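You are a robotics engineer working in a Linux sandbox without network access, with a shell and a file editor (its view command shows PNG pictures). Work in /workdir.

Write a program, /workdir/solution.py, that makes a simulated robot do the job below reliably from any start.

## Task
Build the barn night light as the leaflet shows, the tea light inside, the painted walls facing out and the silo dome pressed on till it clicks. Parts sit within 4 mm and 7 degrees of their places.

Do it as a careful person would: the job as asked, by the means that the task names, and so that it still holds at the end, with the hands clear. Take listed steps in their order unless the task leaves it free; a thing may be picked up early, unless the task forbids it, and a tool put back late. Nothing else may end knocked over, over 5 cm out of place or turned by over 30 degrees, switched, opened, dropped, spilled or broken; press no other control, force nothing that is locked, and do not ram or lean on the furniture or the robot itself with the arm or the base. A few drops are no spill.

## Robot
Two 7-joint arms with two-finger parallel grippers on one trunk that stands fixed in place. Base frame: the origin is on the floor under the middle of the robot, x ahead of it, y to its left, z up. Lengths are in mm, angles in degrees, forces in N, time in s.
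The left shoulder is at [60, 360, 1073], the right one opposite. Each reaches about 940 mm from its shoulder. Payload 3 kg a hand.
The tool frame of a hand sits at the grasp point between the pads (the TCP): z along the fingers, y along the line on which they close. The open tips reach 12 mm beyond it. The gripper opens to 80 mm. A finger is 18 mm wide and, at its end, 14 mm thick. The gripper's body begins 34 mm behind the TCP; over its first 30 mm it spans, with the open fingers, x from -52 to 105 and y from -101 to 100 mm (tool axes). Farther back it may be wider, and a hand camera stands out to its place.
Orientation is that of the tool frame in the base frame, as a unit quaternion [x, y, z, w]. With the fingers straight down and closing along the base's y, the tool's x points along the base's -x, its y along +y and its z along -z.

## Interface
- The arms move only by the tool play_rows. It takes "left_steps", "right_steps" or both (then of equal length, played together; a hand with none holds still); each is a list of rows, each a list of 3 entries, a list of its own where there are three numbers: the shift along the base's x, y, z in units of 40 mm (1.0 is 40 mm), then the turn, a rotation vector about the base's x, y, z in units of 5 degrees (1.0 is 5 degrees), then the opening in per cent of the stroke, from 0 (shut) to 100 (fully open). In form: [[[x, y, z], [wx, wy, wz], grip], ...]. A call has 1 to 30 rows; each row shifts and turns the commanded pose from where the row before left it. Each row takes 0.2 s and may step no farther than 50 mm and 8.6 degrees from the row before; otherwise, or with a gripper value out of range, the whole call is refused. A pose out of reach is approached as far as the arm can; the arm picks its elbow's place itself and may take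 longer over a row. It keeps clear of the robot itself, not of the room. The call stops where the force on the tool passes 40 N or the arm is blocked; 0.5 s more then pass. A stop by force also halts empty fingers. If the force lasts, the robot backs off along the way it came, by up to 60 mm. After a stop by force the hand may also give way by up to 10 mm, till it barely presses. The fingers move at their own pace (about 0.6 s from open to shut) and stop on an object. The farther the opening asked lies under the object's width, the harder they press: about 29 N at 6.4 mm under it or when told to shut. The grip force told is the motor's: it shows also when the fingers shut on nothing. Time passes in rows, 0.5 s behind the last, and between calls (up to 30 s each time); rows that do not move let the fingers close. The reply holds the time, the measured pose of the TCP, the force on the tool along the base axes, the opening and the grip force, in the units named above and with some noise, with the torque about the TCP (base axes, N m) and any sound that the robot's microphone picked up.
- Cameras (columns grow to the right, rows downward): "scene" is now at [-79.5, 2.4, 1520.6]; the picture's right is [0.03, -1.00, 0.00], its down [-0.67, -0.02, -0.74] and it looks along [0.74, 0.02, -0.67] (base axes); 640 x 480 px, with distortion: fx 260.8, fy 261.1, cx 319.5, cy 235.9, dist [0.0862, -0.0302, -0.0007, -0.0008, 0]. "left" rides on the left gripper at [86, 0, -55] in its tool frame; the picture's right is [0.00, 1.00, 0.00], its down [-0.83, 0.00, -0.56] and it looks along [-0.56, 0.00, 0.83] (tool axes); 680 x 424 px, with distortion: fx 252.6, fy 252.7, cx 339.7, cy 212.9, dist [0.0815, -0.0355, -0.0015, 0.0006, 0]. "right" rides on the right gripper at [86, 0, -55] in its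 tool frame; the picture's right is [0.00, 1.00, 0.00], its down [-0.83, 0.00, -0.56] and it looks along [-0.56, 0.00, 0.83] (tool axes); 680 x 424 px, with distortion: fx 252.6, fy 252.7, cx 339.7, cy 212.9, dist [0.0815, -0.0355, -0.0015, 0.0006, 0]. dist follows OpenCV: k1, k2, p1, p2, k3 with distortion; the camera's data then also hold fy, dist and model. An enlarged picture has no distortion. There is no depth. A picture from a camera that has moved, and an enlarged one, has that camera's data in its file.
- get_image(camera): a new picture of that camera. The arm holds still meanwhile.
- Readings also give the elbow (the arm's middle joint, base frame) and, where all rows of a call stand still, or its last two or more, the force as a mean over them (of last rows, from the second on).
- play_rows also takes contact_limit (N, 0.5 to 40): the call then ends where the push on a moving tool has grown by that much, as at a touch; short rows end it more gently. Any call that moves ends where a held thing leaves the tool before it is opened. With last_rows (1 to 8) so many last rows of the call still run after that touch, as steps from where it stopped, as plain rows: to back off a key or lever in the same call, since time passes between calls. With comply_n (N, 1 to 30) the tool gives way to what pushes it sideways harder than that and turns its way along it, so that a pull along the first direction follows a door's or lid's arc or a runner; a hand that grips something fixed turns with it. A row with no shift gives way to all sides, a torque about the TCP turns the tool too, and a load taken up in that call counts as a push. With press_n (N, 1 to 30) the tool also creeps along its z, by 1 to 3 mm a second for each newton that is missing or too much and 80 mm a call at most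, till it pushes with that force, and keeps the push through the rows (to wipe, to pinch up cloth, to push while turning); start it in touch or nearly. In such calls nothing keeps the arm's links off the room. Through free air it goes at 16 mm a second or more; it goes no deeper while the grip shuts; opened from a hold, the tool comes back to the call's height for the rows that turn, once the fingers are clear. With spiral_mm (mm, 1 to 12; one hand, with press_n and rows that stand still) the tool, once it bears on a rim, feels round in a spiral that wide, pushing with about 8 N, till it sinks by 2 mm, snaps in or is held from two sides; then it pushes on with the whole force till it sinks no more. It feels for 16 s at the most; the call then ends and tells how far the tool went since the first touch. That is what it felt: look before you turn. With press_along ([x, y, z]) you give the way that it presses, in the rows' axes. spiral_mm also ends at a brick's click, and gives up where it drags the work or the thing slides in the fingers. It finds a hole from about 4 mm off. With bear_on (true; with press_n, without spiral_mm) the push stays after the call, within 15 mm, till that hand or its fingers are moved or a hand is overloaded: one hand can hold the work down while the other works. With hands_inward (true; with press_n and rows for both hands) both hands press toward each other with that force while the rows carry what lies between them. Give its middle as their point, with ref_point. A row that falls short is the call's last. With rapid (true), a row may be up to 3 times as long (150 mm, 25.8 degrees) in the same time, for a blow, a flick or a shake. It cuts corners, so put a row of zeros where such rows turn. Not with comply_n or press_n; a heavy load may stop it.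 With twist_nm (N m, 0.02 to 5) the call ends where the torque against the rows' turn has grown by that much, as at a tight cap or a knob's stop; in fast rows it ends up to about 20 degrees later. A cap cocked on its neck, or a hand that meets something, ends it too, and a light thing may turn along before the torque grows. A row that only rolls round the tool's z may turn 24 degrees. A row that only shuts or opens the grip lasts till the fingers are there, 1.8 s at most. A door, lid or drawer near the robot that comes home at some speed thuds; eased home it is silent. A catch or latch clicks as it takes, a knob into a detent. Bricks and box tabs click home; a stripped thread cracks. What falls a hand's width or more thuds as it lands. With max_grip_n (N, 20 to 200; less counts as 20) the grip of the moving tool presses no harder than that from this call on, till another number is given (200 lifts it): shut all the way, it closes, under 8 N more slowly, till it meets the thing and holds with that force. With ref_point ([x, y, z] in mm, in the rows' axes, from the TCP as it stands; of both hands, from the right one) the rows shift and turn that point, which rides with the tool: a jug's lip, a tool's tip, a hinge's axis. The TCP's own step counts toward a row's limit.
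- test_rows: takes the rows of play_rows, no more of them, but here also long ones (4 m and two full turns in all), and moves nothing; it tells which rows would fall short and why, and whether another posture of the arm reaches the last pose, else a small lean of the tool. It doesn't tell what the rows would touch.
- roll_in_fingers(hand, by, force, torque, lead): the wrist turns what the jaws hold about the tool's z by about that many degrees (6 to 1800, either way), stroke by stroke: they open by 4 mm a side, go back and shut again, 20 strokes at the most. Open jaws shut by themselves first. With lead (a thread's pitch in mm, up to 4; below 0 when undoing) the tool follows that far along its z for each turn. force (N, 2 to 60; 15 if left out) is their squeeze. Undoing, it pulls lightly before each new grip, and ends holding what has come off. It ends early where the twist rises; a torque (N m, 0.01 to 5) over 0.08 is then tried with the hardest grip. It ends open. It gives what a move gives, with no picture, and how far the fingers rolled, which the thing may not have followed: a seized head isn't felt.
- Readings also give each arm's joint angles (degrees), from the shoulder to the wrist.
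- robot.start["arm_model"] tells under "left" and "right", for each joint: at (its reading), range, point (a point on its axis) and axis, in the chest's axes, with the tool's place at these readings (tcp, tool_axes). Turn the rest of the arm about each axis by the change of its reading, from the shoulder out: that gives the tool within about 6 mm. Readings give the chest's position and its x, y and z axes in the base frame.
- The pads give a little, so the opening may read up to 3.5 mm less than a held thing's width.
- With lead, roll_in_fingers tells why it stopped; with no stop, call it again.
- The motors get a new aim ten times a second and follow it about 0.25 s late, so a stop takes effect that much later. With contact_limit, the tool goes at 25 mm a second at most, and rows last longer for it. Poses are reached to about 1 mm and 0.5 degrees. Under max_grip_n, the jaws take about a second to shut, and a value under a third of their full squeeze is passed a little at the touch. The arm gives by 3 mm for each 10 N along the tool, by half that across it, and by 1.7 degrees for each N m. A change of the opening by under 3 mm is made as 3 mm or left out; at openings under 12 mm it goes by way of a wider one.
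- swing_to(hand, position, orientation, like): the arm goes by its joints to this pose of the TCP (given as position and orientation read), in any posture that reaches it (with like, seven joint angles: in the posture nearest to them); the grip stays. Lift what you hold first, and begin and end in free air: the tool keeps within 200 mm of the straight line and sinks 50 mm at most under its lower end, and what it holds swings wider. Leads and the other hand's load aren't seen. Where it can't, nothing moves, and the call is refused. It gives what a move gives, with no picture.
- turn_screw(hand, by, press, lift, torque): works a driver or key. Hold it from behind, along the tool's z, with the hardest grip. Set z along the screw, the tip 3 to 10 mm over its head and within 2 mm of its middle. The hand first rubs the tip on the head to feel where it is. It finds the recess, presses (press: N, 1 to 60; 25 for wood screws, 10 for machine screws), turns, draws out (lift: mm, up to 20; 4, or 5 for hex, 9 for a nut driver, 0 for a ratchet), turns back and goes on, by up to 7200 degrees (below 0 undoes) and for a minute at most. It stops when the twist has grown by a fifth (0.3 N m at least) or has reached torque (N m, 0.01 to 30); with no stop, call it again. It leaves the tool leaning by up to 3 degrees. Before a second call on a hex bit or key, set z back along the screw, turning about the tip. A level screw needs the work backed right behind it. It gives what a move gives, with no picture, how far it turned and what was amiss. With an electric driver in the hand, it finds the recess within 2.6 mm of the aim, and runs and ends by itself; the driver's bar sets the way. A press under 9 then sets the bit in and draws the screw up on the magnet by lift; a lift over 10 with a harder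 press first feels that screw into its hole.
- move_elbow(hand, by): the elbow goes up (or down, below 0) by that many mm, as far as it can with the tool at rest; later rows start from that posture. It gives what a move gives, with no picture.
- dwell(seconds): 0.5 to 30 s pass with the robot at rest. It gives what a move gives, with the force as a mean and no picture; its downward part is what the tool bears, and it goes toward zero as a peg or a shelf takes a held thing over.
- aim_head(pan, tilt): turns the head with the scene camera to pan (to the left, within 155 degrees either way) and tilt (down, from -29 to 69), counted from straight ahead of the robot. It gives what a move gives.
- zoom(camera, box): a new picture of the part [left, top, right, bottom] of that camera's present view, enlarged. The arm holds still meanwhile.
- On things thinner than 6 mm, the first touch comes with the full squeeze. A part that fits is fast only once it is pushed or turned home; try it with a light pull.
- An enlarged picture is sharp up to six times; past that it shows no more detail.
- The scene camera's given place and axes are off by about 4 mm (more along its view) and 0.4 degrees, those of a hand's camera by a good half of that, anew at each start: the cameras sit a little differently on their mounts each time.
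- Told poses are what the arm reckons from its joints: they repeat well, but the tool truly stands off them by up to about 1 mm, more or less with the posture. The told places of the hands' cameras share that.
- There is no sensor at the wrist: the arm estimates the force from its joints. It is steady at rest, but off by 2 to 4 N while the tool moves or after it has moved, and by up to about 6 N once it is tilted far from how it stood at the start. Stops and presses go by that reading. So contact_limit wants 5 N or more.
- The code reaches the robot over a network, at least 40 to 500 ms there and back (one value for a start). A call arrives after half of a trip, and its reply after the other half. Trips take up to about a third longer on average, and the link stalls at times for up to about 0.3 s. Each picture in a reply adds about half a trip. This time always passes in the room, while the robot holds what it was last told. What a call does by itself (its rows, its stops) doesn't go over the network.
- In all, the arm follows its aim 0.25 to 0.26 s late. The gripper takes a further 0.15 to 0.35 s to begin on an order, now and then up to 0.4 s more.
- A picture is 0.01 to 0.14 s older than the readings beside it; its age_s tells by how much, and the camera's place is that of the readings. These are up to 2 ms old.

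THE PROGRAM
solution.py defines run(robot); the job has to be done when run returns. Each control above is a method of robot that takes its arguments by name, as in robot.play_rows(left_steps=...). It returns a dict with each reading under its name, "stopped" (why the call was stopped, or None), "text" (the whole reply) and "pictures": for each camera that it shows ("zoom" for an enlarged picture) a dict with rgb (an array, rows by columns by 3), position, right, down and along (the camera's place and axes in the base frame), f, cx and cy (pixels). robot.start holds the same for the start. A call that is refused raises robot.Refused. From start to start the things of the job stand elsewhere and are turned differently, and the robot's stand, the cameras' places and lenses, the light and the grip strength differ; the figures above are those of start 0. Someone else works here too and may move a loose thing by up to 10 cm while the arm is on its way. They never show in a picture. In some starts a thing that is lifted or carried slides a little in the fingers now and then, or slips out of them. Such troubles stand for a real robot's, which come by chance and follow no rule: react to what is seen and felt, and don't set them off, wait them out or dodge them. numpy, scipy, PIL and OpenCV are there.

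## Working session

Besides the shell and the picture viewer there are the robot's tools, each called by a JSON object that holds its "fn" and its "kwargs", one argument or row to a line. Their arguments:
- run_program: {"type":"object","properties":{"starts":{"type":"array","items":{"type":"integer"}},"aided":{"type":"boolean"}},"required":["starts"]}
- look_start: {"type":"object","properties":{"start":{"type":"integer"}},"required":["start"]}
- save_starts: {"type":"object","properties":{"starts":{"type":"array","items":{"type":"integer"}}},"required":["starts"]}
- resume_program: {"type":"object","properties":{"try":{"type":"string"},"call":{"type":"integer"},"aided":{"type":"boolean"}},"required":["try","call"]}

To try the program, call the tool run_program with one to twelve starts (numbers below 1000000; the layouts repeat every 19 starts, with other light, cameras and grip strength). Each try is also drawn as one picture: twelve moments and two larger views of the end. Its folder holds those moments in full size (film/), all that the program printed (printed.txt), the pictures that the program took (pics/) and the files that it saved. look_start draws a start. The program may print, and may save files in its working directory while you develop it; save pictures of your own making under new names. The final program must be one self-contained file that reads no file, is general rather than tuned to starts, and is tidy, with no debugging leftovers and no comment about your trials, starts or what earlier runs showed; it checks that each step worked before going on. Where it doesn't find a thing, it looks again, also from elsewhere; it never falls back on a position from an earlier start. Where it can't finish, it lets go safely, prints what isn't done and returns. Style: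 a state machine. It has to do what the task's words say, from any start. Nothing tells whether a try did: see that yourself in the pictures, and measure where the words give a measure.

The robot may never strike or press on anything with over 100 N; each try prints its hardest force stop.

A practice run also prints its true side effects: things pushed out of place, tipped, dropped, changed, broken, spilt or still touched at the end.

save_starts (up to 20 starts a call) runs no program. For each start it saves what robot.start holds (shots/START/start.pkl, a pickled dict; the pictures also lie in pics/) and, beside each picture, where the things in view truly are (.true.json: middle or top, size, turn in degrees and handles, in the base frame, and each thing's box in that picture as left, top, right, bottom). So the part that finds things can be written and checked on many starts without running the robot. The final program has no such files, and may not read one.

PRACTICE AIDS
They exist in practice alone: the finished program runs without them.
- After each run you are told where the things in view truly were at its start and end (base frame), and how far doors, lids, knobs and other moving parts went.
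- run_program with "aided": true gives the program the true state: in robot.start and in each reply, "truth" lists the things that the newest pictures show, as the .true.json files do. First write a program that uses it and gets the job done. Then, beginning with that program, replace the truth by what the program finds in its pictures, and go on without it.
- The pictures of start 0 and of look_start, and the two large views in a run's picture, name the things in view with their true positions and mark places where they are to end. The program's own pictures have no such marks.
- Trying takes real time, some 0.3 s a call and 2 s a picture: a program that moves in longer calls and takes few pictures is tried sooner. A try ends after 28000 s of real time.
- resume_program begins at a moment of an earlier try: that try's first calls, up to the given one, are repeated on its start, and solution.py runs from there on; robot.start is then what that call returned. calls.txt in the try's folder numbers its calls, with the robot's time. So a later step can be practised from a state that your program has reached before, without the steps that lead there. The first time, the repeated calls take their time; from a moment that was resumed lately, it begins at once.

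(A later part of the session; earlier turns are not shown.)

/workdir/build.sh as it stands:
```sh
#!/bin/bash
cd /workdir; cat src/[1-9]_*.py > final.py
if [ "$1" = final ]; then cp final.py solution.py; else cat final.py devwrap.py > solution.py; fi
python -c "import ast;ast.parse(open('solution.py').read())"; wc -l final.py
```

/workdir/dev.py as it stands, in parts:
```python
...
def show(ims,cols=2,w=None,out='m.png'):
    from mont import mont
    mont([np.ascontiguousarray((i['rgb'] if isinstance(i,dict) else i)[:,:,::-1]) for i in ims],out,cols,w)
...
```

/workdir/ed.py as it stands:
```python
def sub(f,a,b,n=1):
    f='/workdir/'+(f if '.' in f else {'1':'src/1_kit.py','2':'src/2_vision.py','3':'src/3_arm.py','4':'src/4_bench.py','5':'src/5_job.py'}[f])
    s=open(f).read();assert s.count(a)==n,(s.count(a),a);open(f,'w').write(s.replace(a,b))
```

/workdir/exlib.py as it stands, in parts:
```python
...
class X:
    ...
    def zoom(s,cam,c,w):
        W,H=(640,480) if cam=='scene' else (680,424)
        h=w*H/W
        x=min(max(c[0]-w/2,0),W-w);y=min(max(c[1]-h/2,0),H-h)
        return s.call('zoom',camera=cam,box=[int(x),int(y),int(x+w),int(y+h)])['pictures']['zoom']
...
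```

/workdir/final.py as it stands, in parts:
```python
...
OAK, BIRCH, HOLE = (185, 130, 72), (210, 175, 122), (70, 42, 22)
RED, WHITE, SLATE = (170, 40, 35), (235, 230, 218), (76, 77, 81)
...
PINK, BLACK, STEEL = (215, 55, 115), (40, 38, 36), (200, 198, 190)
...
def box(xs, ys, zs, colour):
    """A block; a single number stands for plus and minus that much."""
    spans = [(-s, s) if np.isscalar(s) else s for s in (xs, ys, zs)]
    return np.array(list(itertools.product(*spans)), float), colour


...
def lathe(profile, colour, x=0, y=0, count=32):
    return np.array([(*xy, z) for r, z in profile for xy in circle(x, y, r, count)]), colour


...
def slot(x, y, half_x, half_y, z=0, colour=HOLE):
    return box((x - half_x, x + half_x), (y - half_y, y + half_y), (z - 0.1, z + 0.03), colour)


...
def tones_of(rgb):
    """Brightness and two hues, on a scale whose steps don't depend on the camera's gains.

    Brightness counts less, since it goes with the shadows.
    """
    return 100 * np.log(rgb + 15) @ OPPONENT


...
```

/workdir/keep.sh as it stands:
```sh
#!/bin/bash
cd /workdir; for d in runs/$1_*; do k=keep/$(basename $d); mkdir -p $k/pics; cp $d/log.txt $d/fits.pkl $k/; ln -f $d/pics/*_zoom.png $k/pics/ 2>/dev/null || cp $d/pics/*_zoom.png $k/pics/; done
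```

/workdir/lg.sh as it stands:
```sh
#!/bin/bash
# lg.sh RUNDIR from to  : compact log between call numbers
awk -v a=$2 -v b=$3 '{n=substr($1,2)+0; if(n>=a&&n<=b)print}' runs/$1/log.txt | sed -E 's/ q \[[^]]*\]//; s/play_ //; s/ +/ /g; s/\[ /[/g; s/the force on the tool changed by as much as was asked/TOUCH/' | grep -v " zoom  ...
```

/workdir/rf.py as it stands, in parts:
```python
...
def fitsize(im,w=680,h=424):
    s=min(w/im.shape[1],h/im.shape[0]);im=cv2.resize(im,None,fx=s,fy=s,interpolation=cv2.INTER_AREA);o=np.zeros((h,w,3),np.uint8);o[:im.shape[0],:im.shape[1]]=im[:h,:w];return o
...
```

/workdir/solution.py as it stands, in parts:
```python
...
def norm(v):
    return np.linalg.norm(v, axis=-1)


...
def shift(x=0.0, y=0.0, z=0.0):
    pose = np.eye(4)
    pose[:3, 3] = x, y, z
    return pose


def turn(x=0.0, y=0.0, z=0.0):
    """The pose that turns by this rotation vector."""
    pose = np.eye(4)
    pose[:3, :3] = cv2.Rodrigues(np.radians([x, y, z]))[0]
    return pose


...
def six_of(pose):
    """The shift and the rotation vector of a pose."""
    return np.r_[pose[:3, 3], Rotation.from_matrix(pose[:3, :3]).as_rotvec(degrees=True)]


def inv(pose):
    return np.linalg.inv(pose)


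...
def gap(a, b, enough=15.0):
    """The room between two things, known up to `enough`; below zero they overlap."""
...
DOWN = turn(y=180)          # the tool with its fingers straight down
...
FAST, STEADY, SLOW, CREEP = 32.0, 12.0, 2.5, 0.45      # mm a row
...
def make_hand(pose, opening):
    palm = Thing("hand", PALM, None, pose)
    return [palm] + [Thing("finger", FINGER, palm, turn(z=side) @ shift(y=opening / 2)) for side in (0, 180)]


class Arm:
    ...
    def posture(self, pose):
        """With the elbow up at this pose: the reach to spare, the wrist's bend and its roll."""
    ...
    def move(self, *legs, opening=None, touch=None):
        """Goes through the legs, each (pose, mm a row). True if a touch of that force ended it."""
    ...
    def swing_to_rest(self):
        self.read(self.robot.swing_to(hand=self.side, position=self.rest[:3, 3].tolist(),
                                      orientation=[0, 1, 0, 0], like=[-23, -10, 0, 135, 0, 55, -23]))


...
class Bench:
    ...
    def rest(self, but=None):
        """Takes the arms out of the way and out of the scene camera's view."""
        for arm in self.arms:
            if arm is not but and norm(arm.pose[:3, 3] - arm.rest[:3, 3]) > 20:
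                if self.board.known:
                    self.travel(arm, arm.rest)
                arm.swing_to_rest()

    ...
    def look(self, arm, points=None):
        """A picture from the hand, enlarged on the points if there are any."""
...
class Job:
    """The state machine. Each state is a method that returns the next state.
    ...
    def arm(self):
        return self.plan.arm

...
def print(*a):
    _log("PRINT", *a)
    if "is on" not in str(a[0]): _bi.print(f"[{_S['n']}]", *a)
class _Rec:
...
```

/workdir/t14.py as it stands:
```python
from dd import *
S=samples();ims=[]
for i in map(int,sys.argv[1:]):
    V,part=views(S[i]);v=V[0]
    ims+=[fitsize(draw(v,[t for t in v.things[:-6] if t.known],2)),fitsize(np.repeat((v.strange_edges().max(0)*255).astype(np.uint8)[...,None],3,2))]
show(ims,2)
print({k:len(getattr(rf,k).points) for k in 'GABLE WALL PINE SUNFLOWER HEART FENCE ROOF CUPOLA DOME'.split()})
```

View /workdir/runs/021_start15/film.png

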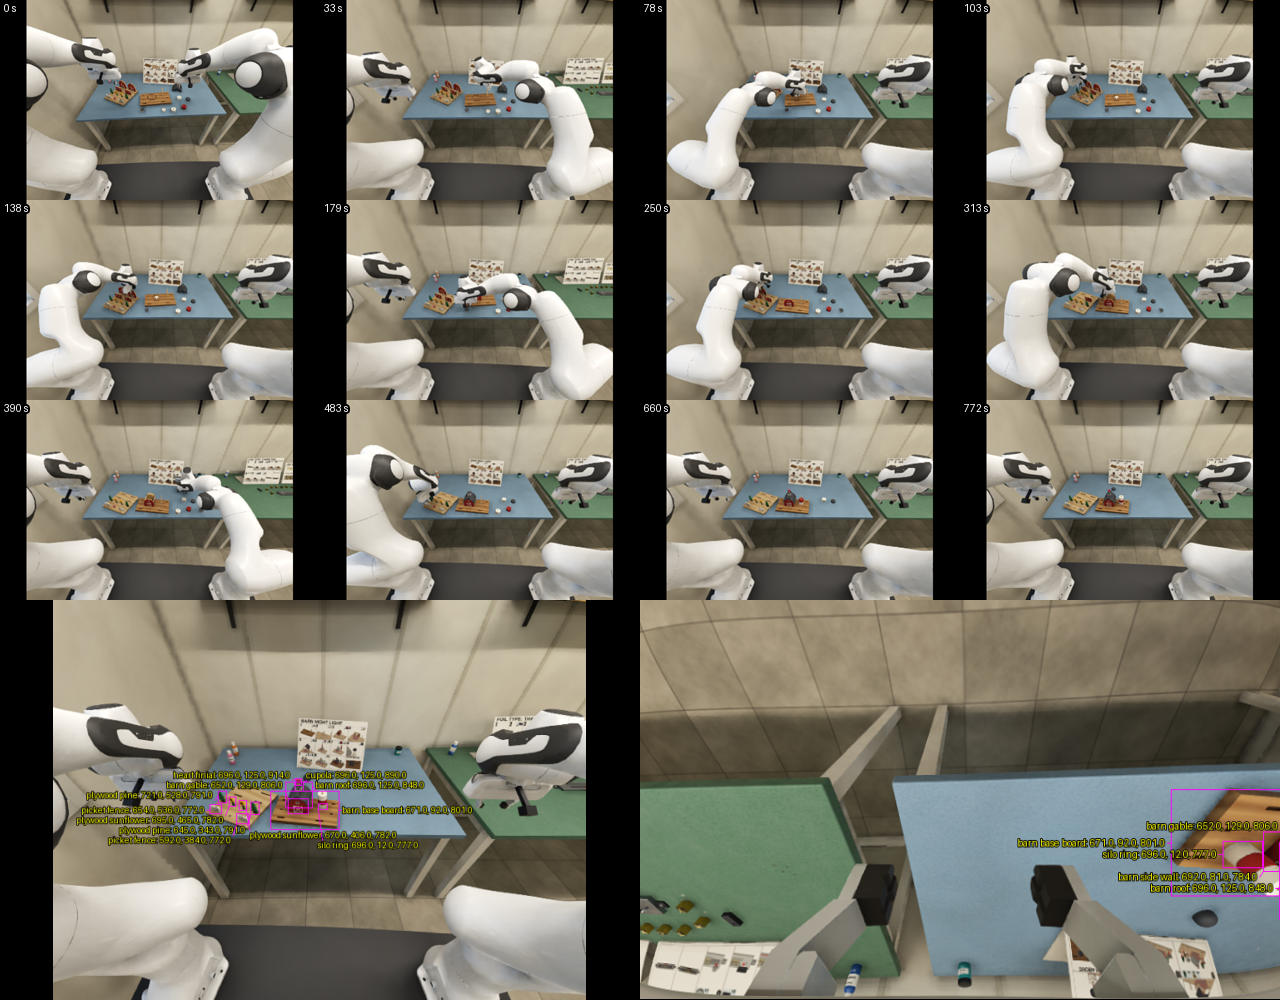

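```bash
cd /workdir; ./lg.sh 021_start17 30 46 200; echo; ./lg.sh 021_start18 33 37 200; ./lg.sh 021_start18 301 305 200; ./lg.sh 021_start15 298 302 200
```

```text
[30 74] l 5 [-0.6 -1. -23.4] -> [628.2, 50.3, 796.4] F [0.2, 1.7, 0.7] o 48.1 
[31 74] fit#54 tea light 0.91/138/0.88 [0.23 0.41 0. 0. 0. 0. ] @ [627.73 49.79 740. ] -120.0 true-err [-0.27 -0.21 0.5 ] -56.0 tilt 0
[32 78] l 14 [-0.1 0. -32.7] 9.0 -> [627.3, 50.1, 763.9] F [2.2, 0.2, 1.1] o 48.1 
[33 80] l 4 [0.2 0. -4.1] 9.0 -> [628.2, 50.2, 759.0] F [1.0, 0.0, 2.8] o 48.1 
[34 82] l 2 [0 0 0] -> [628.3, 50.2, 759.1] F [1.0, 0.0, 2.7] o 33.1 
[35 84] l 6 [0.2 0.1 13.8] -> [627.7, 50.0, 772.9] F [1.6, 1.0, -0.1] o 33.1 
[35 84] == carry tea light
[36 87] l 8 [-0.5 -0.2 136. ] -> [627.5, 50.2, 909.2] F [1.9, -0.3, 0.9] o 33.1 
[37 91] l 18 [209.5 75.9 0. ] -> [837.1, 126.3, 909.4] F [0.5, -0.9, 0.9] o 33.1 
[38 94] l 8 [0. -0.1 -96.1] -> [836.9, 126.3, 812.6] F [1.0, 0.3, 2.0] o 33.1 
[38 94] == insert tea light
[39 94] fit#55 board 0.95/724/0.92 [-1.23 -0.43 0.32 0. 0. 0.12] @ [810.32 93.52 762.32] -97.8 true-err [-0.68 0.52 0.32] 0.2 tilt 0
[39 94] fit#56 tea light 0.62/113/0.53 [0.17 0.07 0.09 -0.01 -0.07 -0. ] @ [837.91 126.1 793.71] -22.7 true-err [-0.11 0.09 0.21] -55.7 tilt 0
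[40 96] l 10 [-1.5 -0.4 -26.7] 9.0 -> [835.8, 125.2, 798.0] F [1.4, 1.2, 0.4] o 4.3 stopped in row 6 (left hand): the held thing left the tool; the commanded pose is now the measured one
[40 96] SLIP tea light tool-frame [3.62 0.65 20.1 ] at [838.0, 125.0, 776.0] tilt 1 yaw 40.0
[40 96] PRINT Trouble: stopped in row 6 (left hand): the held thing left the tool; the commanded pose is now the measured one
[40 96] == recover tea light
[41 98] l 2 [0 0 0] -> [835.6, 125.3, 797.9] F [1.1, 1.9, 0.6] o 46.1 
[42 101] l 8 [-0.2 0.1 59.9] -> [835.5, 125.2, 857.6] F [0.2, 0.3, -1.5] o 46.1 
[42 101] == survey tea light
[43 103] l 5 [-0.1 -0.1 45.6] -> [835.5, 125.5, 903.5] F [1.1, -0.2, -0.5] o 46.1 
[44 108] l 22 [-405.5 394.7 146.5] -> [429.3, 520.4, 1049.4] F [1.0, -0.9, 1.0] o 46.1 
[45 110] swing l 0 -> [429.7, 519.9, 1049.8] F [0.2, 0.5, 2.5] o 46.1 
[46 111] aim_h r 0 -> [430.3, -520.3, 1049.9] F [1.8, -0.5, 0.0] o 79.9 

[33 70] l 4 [-0.1 0.1 -4. ] 9.0 -> [621.4, 32.8, 759.9] F [-1.3, 0.1, 1.0] o 48.1 
[34 72] l 2 [0 0 0] -> [621.3, 32.8, 759.9] F [-1.4, 0.1, 0.9] o 34.0 
[35 73] l 6 [0.1 -0.2 14.3] -> [621.6, 32.8, 773.7] F [1.4, 0.5, 1.5] o 34.0 
[35 73] == carry tea light
[36 75] l 8 [0.2 0. 136.1] -> [621.1, 33.0, 879.7] F [0.4, 1.2, 1.3] o 0.0 stopped in row 6 (left hand): the held thing left the tool; the commanded pose is now the measured one
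[36 75] SLIP tea light tool-frame [29.2 -2.52 117.38] at [608.0, 28.0, 757.0] tilt 0 yaw -95.0
[36 75] PRINT Trouble: stopped in row 6 (left hand): the held thing left the tool; the commanded pose is now the measured one
[36 75] == recover tea light
[37 77] l 2 [0 0 0] -> [621.1, 32.7, 879.8] F [0.3, 1.0, 1.8] o 45.5 
[301 615] r 4 [0. 0.1 -4.1] 9.0 -> [743.1, -233.8, 769.7] F [-1.1, -0.2, 1.3] o 57.6 
[302 617] r 2 [0 0 0] -> [743.1, -233.9, 769.8] F [-1.0, -0.2, 1.4] o 45.2 
[303 619] r 6 [-0.1 -0.1 14.2] -> [743.1, -233.9, 783.9] F [-1.9, -2.0, -1.8] o 45.2 
[303 619] == carry lower white ring
[304 620] r 10 [0. 0. 207.4] -> [743.2, -234.5, 862.3] F [0.0, -0.4, 0.0] o 0.0 stopped in row 5 (right hand): the held thing left the tool; the commanded pose is now the measured one
[304 620] PRINT Trouble: stopped in row 5 (right hand): the held thing left the tool; the commanded pose is now the measured one
[304 620] == recover lower white ring
[305 622] r 2 [0 0 0] -> [743.2, -234.4, 862.5] F [-0.8, -0.5, 1.0] o 55.4 
[298 595] r 8 [-0.1 0. -17.5] 9.0 -> [702.1, -256.0, 773.6] F [-1.1, -0.1, 0.2] o 57.7 
[299 596] r 4 [0. 0. -4.] 9.0 -> [702.2, -256.2, 770.1] F [-0.6, -0.1, 1.1] o 57.7 
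[300 598] r 2 [0 0 0] -> [702.2, -256.2, 769.7] F [-0.9, 0.1, -0.6] o 44.4 
[301 600] r 6 [0. -0.1 14. ] -> [702.2, -256.0, 783.9] F [-1.5, 1.3, -0.9] o 24.1 stopped in row 6 (right hand): the held thing left the tool; the commanded pose is now the measured one
[301 600] PRINT Trouble: stopped in row 6 (right hand): the held thing left the tool; the commanded pose is now the measured one
[301 600] == recover red ring
[302 601] r 2 [0 0 0] -> [702.2, -256.0, 783.9] F [-1.4, 1.3, -0.9] o 55.6 
```

```bash
cd /workdir
cat > hx.py <<'E'

def run(robot):
    job = Job(_Rec(robot)); b = job.bench; L, R = b.arms
    b.rest()
    def tool(arm, lean, tw, back=0, at=(700, 0, 1060)):
        return shift(*at) @ turn(x=-arm.sign * lean) @ turn(z=tw) @ DOWN @ shift(z=-back)
    def hgap(): return min(gap(p, q, 80) for p in L.hand for q in R.hand)
    def go(arm, P, step=FAST, **k):
        t = arm.move((P, step), **k)
        e = six_of(inv(P) @ arm.pose)
        return t, round(float(norm(e[:3])), 1), round(float(norm(e[3:])), 1)
    for leanL, twL, leanR, twR, oL, oR in [(45, -90, 45, 0, 30, 20), (60, 90, 60, 180, 30, 20), (90, 0, 90, 90, 48, 60), (55, -90, 55, 90, 8, 20), (90, 180, 90, -90, 30, 20)]:
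        try:
            r1 = go(L, tool(L, leanL, twL), opening=oL); r2 = go(R, tool(R, leanR, twR, 160), opening=oR)
            _bi.print('pose', leanL, twL, leanR, twR, r1, r2, np.round(L.joints), np.round(L.posture(L.pose)), np.round(R.joints), np.round(R.posture(R.pose)))
            b.look(L); b.look(R); robot.get_image(camera='scene')
            out = []
            for back in (100, 70, 50, 40, 30, 24, 18, 12, 6, 0, -6):
                P = tool(R, leanR, twR, back)
                g = min(gap(p, q, 80) for p in L.hand for q in make_hand(P, oR))
                if g < 3: break
                r = go(R, P, SLOW, touch=9); out.append((back, round(float(g)), round(float(hgap())), r))
                if r[0] or r[1] > 4: break
            _bi.print(out); b.look(R); robot.zoom(camera='scene', box=[240, 130, 400, 250])
            go(R, tool(R, leanR, twR, 200), STEADY); go(R, R.rest); go(L, L.rest)
            _bi.print('rest', np.round(L.joints), np.round(R.joints))
            L.swing_to_rest(); R.swing_to_rest()
        except (Trouble, robot.Refused) as e:
            _bi.print('T', e); go(R, R.pose @ shift(z=-150), STEADY); R.swing_to_rest(); L.swing_to_rest()
E
./build.sh; cat hx.py >> solution.py
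```

```text
1588 final.py
```

{"fn": "run_program", "kwargs": {
  "starts": [0],
  "aided": true
}}

```text
start 0: the program ran to its end; ended at 256 s after 103 calls; force stops 0; side effects: none; picture: runs/022_start0/film.png
truly, at the start (base frame, mm): barn base board middle [803.0, 5.0, 801.0], turned -101.0 degrees; barn gable middle [842.0, 392.0, 802.0], turned -98.0 degrees; barn gable middle [824.0, 265.0, 802.0], turned -98.0 degrees; barn side wall middle [772.0, 401.0, 780.0], turned -98.0 degrees; barn side wall middle [755.0, 275.0, 780.0], turned -98.0 degrees; plywood pine middle [708.0, 447.0, 791.0], turned -98.0 degrees; plywood pine middle [681.0, 248.0, 791.0], turned -98.0 degrees; plywood sunflower middle [699.0, 379.0, 782.0], turned -98.0 degrees; plywood sunflower middle [690.0, 316.0, 782.0], turned -98.0 degrees; picket fence middle [641.0, 437.0, 772.0], turned -98.0 degrees; picket fence middle [619.0, 275.0, 772.0], turned -98.0 degrees; battery tea light middle [650.0, 13.0, 757.0], turned -92.0 degrees; barn roof middle [928.0, -264.0, 777.0], turned -87.0 degrees; cupola middle [629.0, 112.0, 754.0], turned -85.0 degrees; heart finial middle [630.0, 356.0, 768.0], turned -98.0 degrees; silo ring middle [646.0, -196.0, 755.0], turned -85.0 degrees
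truly, at the end (base frame, mm): barn base board middle [803.0, 5.0, 801.0], turned -101.0 degrees; barn gable middle [842.0, 392.0, 802.0], turned -98.0 degrees; barn gable middle [824.0, 265.0, 802.0], turned -98.0 degrees; barn side wall middle [772.0, 401.0, 780.0], turned -98.0 degrees; barn side wall middle [755.0, 275.0, 780.0], turned -98.0 degrees; plywood pine middle [708.0, 447.0, 791.0], turned -98.0 degrees; plywood pine middle [681.0, 248.0, 791.0], turned -98.0 degrees; plywood sunflower middle [699.0, 379.0, 782.0], turned -98.0 degrees; plywood sunflower middle [690.0, 316.0, 782.0], turned -98.0 degrees; picket fence middle [641.0, 437.0, 772.0], turned -98.0 degrees; picket fence middle [619.0, 275.0, 772.0], turned -98.0 degrees; battery tea light middle [650.0, 13.0, 757.0], turned -92.0 degrees; barn roof middle [928.0, -264.0, 777.0], turned -87.0 degrees; cupola middle [629.0, 112.0, 754.0], turned -85.0 degrees; heart finial middle [630.0, 356.0, 768.0], turned -98.0 degrees; silo ring middle [646.0, -196.0, 755.0], turned -85.0 degrees
pose 45 -90 45 0 (False, 0.3, 0.4) (False, 0.5, 0.6) [  8.  28.  17.  92.  44.  52. -94.] [110.  56. -96.] [-1. 17. 14. 90. 44. 69. -3.] [106.  71.  -3.]
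[(100, 36, 36, (False, 0.4, 0.5)), (70, 18, 18, (False, 0.5, 0.0)), (50, 13, 13, (False, 0.5, 0.0)), (40, 9, 9, (False, 0.2, 0.0)), (30, 6, 7, (False, 0.8, 0.0)), (24, 6, 6, (False, 0.6, 0.0))]
rest [-21. -24.  -2. 147.  -1.  57. -22.] [-24. -24.   0. 146.  -0.  57. -23.]
pose 60 90 60 180 (False, 0.8, 0.2) (False, 1.1, 0.2) [ 2. 29. 21. 94. 62. 53. 72.] [119. -60.  72.] [   4.   18.    2.   96.   63.   73. -198.] [ 129.   74. -197.]
[(100, 49, 49, (False, 0.3, 0.2)), (70, 27, 27, (False, 0.2, 0.1)), (50, 12, 12, (False, 0.6, 0.1)), (40, 6, 6, (False, 0.5, 0.1))]
rest [-23. -24.  -0. 147.   0.  57. -23.] [-24. -24.   0. 147.   1.  57. -24.]
pose 90 0 90 90 (False, 0.6, 0.2) (False, 0.5, 0.5) [  2.  34.  16.  96.  93.  72. -41.] [128. -78. -38.] [  -6.   30.    7.  101.   87.   88. -131.] [ 148.  -90. -129.]
[(100, 76, 76, (False, 0.8, 0.5)), (70, 46, 46, (False, 0.3, 0.2)), (50, 31, 31, (False, 0.3, 0.2)), (40, 25, 25, (False, 0.3, 0.2)), (30, 21, 21, (False, 0.6, 0.3)), (24, 21, 20, (False, 0.5, 0.2)), (18, 21, 20, (False, 0.5, 0.2)), (12, 21, 21, (False, 0.4, 0.2)), (6, 21, 21, (False, 0.5, 0.2)), (0, 21, 21, (False, 0.3, 0.2)), (-6, 16, 16, (False, 0.1, 0.2))]
rest [-22. -24.  -2. 147.  -1.  57. -23.] [-22. -24.  -2. 147.  -1.  57. -23.]
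pose 55 -90 55 90 (False, 0.6, 0.3) (False, 0.2, 0.1) [   7.   28.   16.   93.   58.   53. -103.] [ 116.   58. -104.] [   3.   17.    5.   94.   57.   71. -104.] [ 122.   72. -103.]
[(100, 64, 64, (False, 0.3, 0.1)), (70, 42, 42, (False, 0.3, 0.1)), (50, 24, 24, (False, 0.5, 0.1)), (40, 15, 15, (False, 0.5, 0.1)), (30, 6, 5, (False, 0.6, 0.1))]
rest [-22. -24.  -2. 147.  -1.  57. -23.] [-22. -24.  -2. 147.  -1.  57. -23.]
pose 90 180 90 -90 (False, 0.5, 0.2) (False, 0.9, 0.2) [ 140.  -91.  -91.  101.   -0.   29. -181.] [ 127.  -78. -218.] [-11.  31.  12. 101.  85.  86.  50.] [145. -91.  51.]
[(100, 76, 76, (False, 0.4, 0.1)), (70, 46, 46, (False, 0.2, 0.5)), (50, 26, 26, (False, 0.6, 0.5)), (40, 16, 17, (False, 0.5, 0.0)), (30, 8, 8, (False, 0.6, 0.5)), (24, 6, 6, (False, 0.3, 0.5)), (18, 6, 6, (False, 0.5, 0.0)), (12, 6, 6, (False, 0.8, 0.0)), (6, 6, 6, (False, 0.5, 0.0)), (0, 6, 6, (False, 0.3, 0.0)), (-6, 6, 6, (False, 0.4, 0.0))]
rest [ 16. -30. -37. 146. -20.  60.  -7.] [-24. -24.   0. 147.  -0.  57. -23.]
```

```bash
cd /workdir; ./keep.sh 022 2>/dev/null; ls runs/022_start0/pics/*_zoom.png | wc -l; python - <<'E'
import glob,cv2,numpy as np
from dev import show
from rf import fitsize
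F=sorted(glob.glob('runs/022_start0/pics/*_zoom.png'),key=lambda f:int(f.split('/')[-1].split('_')[0]))
show([fitsize(cv2.imread(F[i])[:,:,::-1],560,350) for i in (1,3,9,11,13,14)],2)
E
```

```text
20
```

View /workdir/m.png

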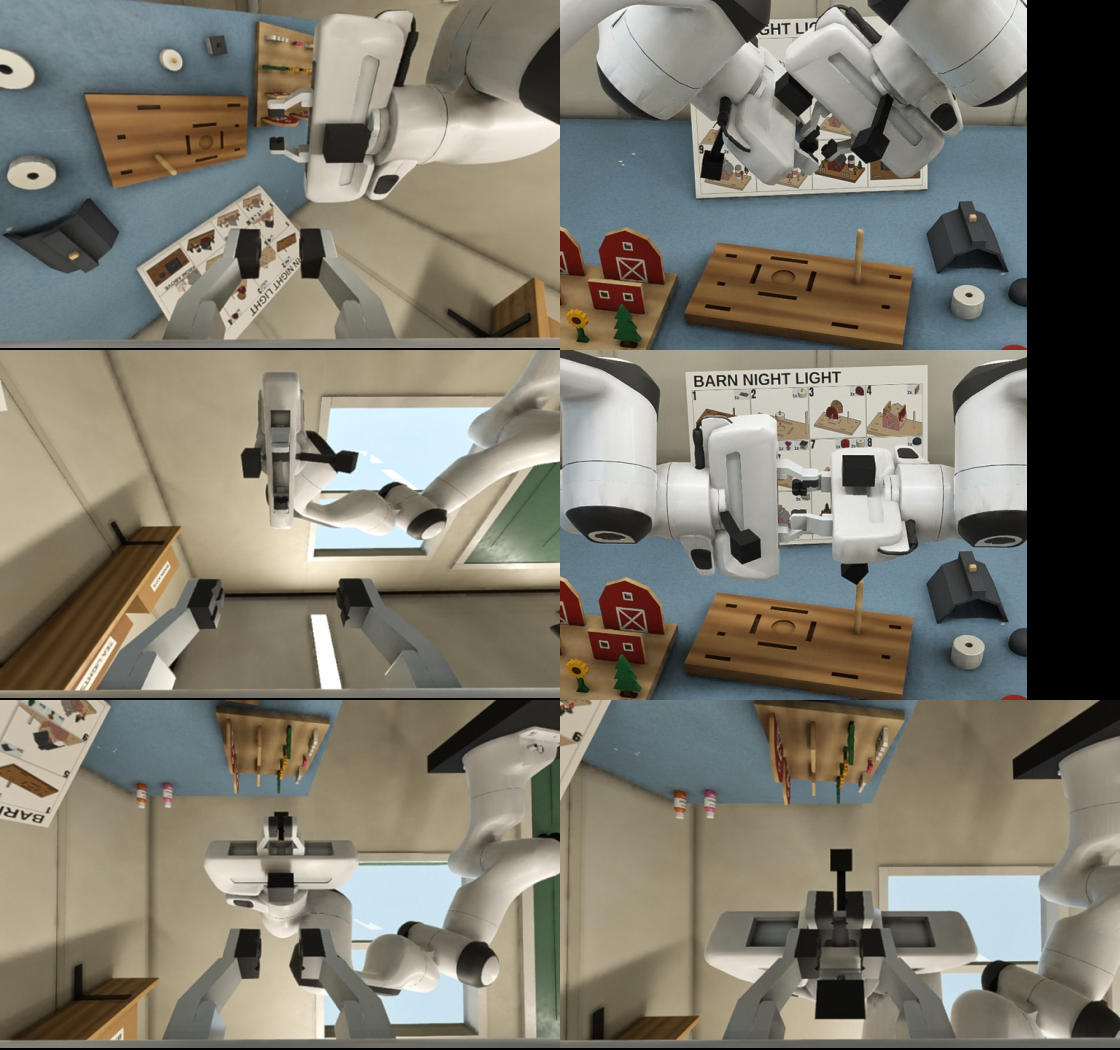

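```bash
cd /workdir
export OMP_NUM_THREADS=1; python dd.py
```

```text
46 48 [680 423] 491.2
```

View /workdir/m1.png

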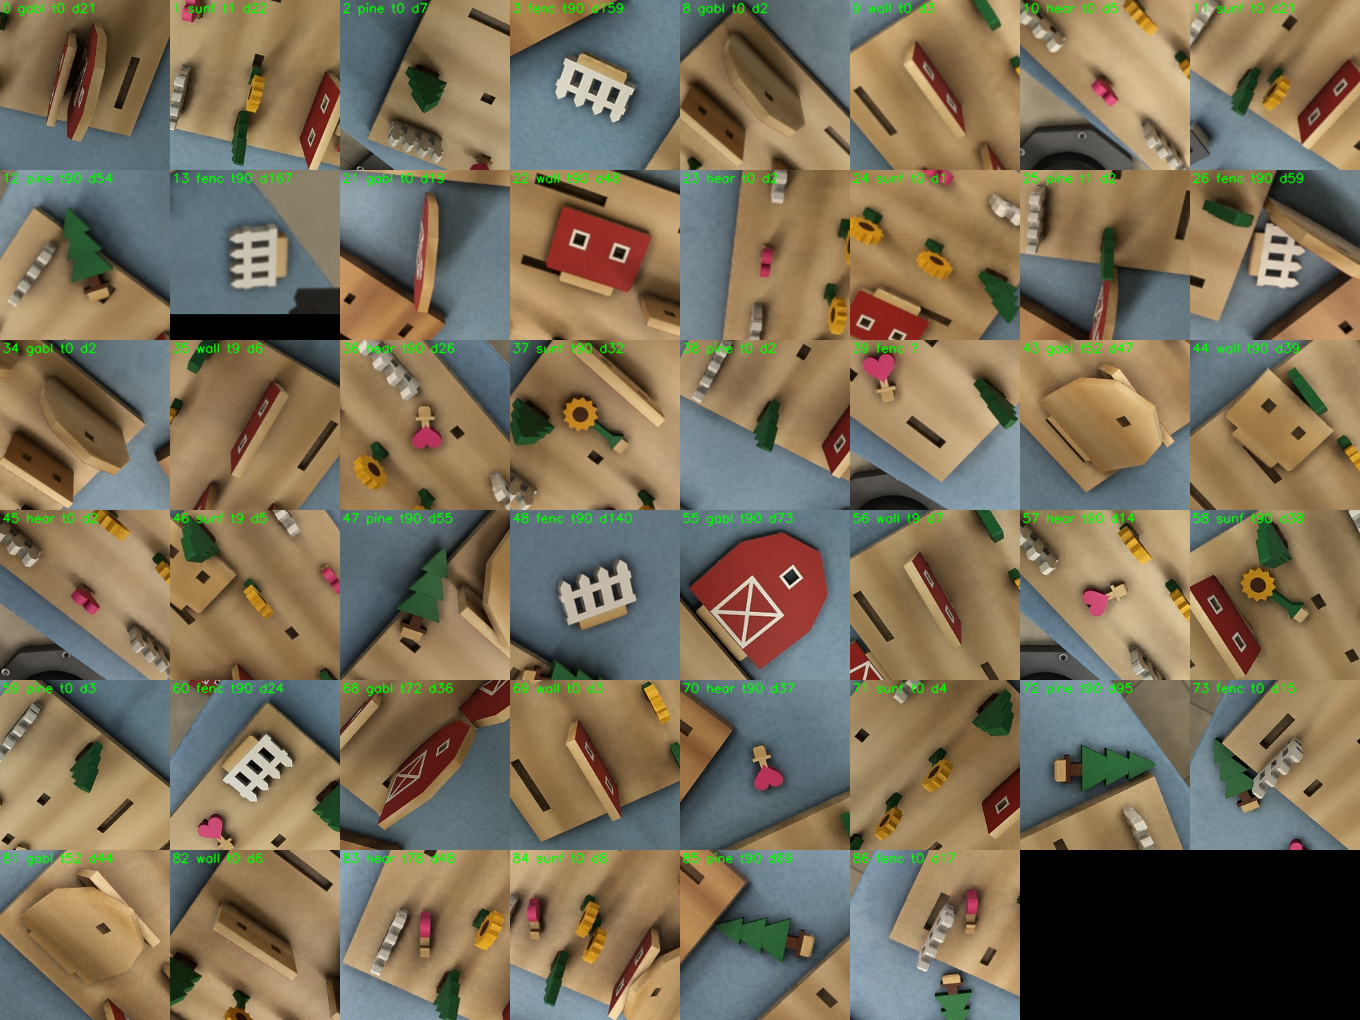

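View /workdir/m2.png

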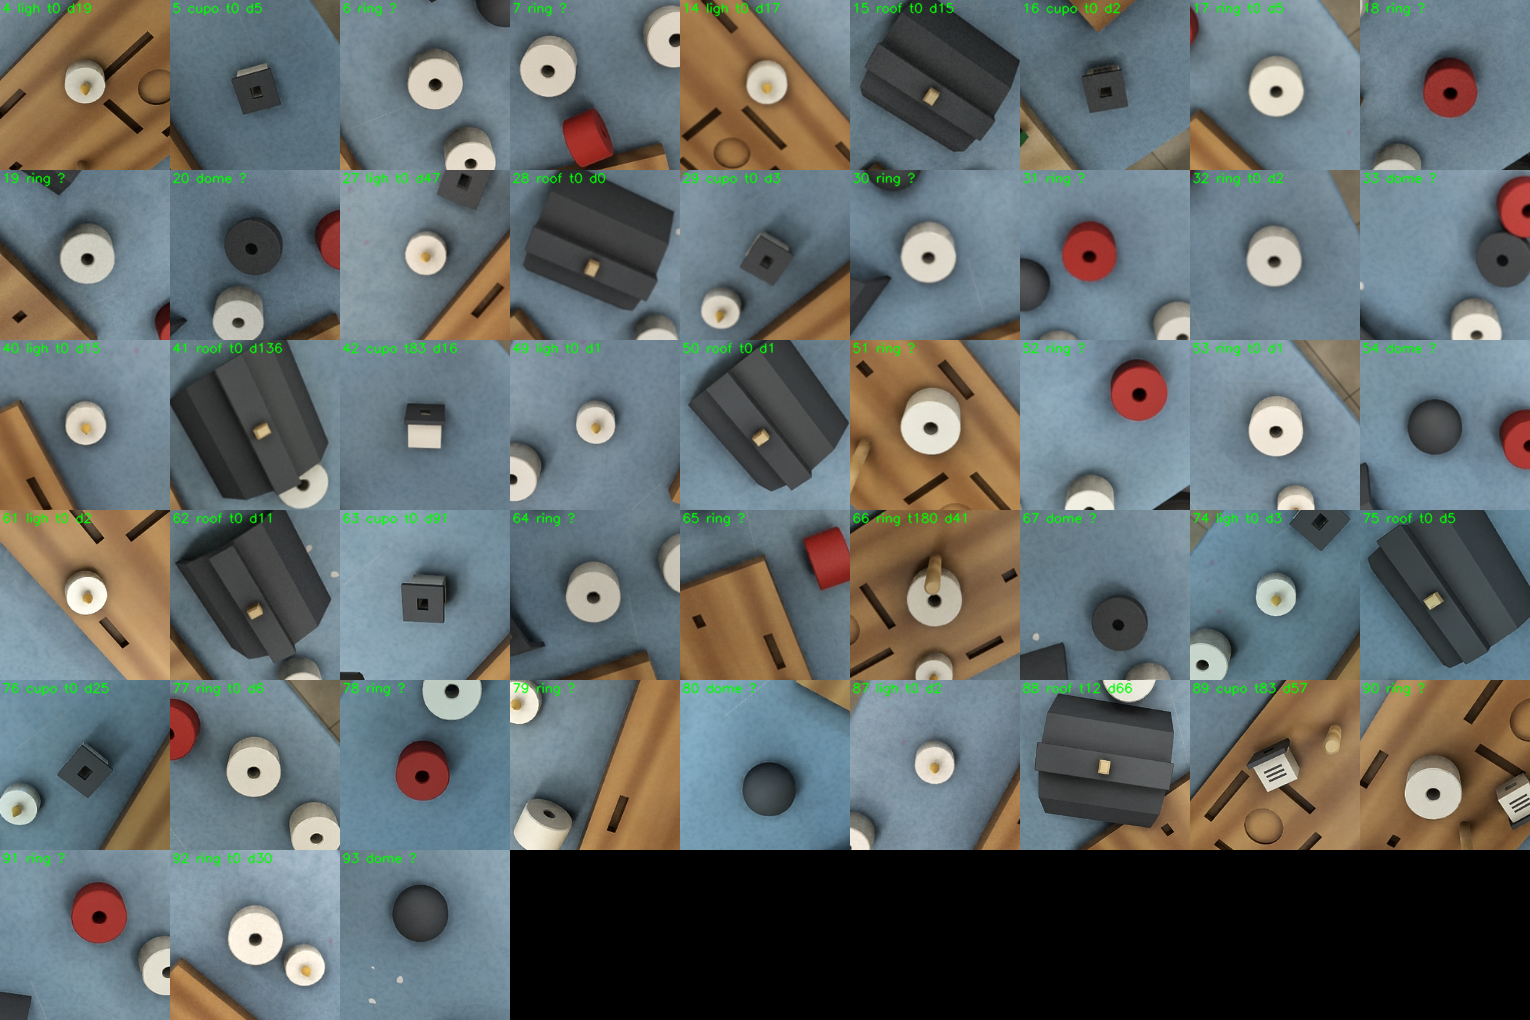

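```bash
cd /workdir; export OMP_NUM_THREADS=1; python - <<'E'
from ed import sub
sub('1','''lathe([(5.5, 29.9), (5.5, 30.03)]''','''lathe([(5.5, -0.03), (5.5, 30.03)]''')
sub('1','''slot(0, 0, 5.2, 4.2, 28, BLACK)''','''box(5.2, 4.2, (-0.03, 28.03), BLACK)''')
sub('1','''def slot(x, y, half_x, half_y, z=0, colour=HOLE):
    return box((x - half_x, x + half_x), (y - half_y, y + half_y), (z - 0.1, z + 0.03), colour)''','''def slot(x, y, half_x, half_y):
    return box((x - half_x, x + half_x), (y - half_y, y + half_y), (-0.1, 0.03), HOLE)''')
sub('1','''for a in np.radians([0, 15, 30, 45, 60, 75, 88])], SLATE))''','''for a in np.radians([0, 15, 30, 45, 60, 75, 88])], SLATE),
             lathe([(5.2, -0.03), (5.2, 10)], np.multiply(SLATE, 0.3), count=16))''')
sub('2','''        tones = tones_of(cv2.GaussianBlur(self.rgb, (0, 0), 1.0))
        down, right = np.gradient(tones, axis=(0, 1))
        steepest = np.sqrt((down ** 2 + right ** 2).sum(2)) + 1e-6
''','''        (down, right), soft = (np.gradient(cv2.GaussianBlur(tones_of(self.rgb), (0, 0), blur), axis=(0, 1))
                               for blur in (1.0, 3.0))
        steepest = np.hypot(norm(down), norm(right)) + 1e-6
''')
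sub('2','np.clip(steepest - 0.7, 0, 1)','np.clip(1.5 * (steepest - np.hypot(*norm(soft)) - 0.5), 0, 1)')
E
./build.sh; python t14.py 44 43 20 83
```

```text
1589 final.py
{'GABLE': 1215, 'WALL': 850, 'PINE': 428, 'SUNFLOWER': 374, 'HEART': 270, 'FENCE': 624, 'ROOF': 976, 'CUPOLA': 672, 'DOME': 1040}
```

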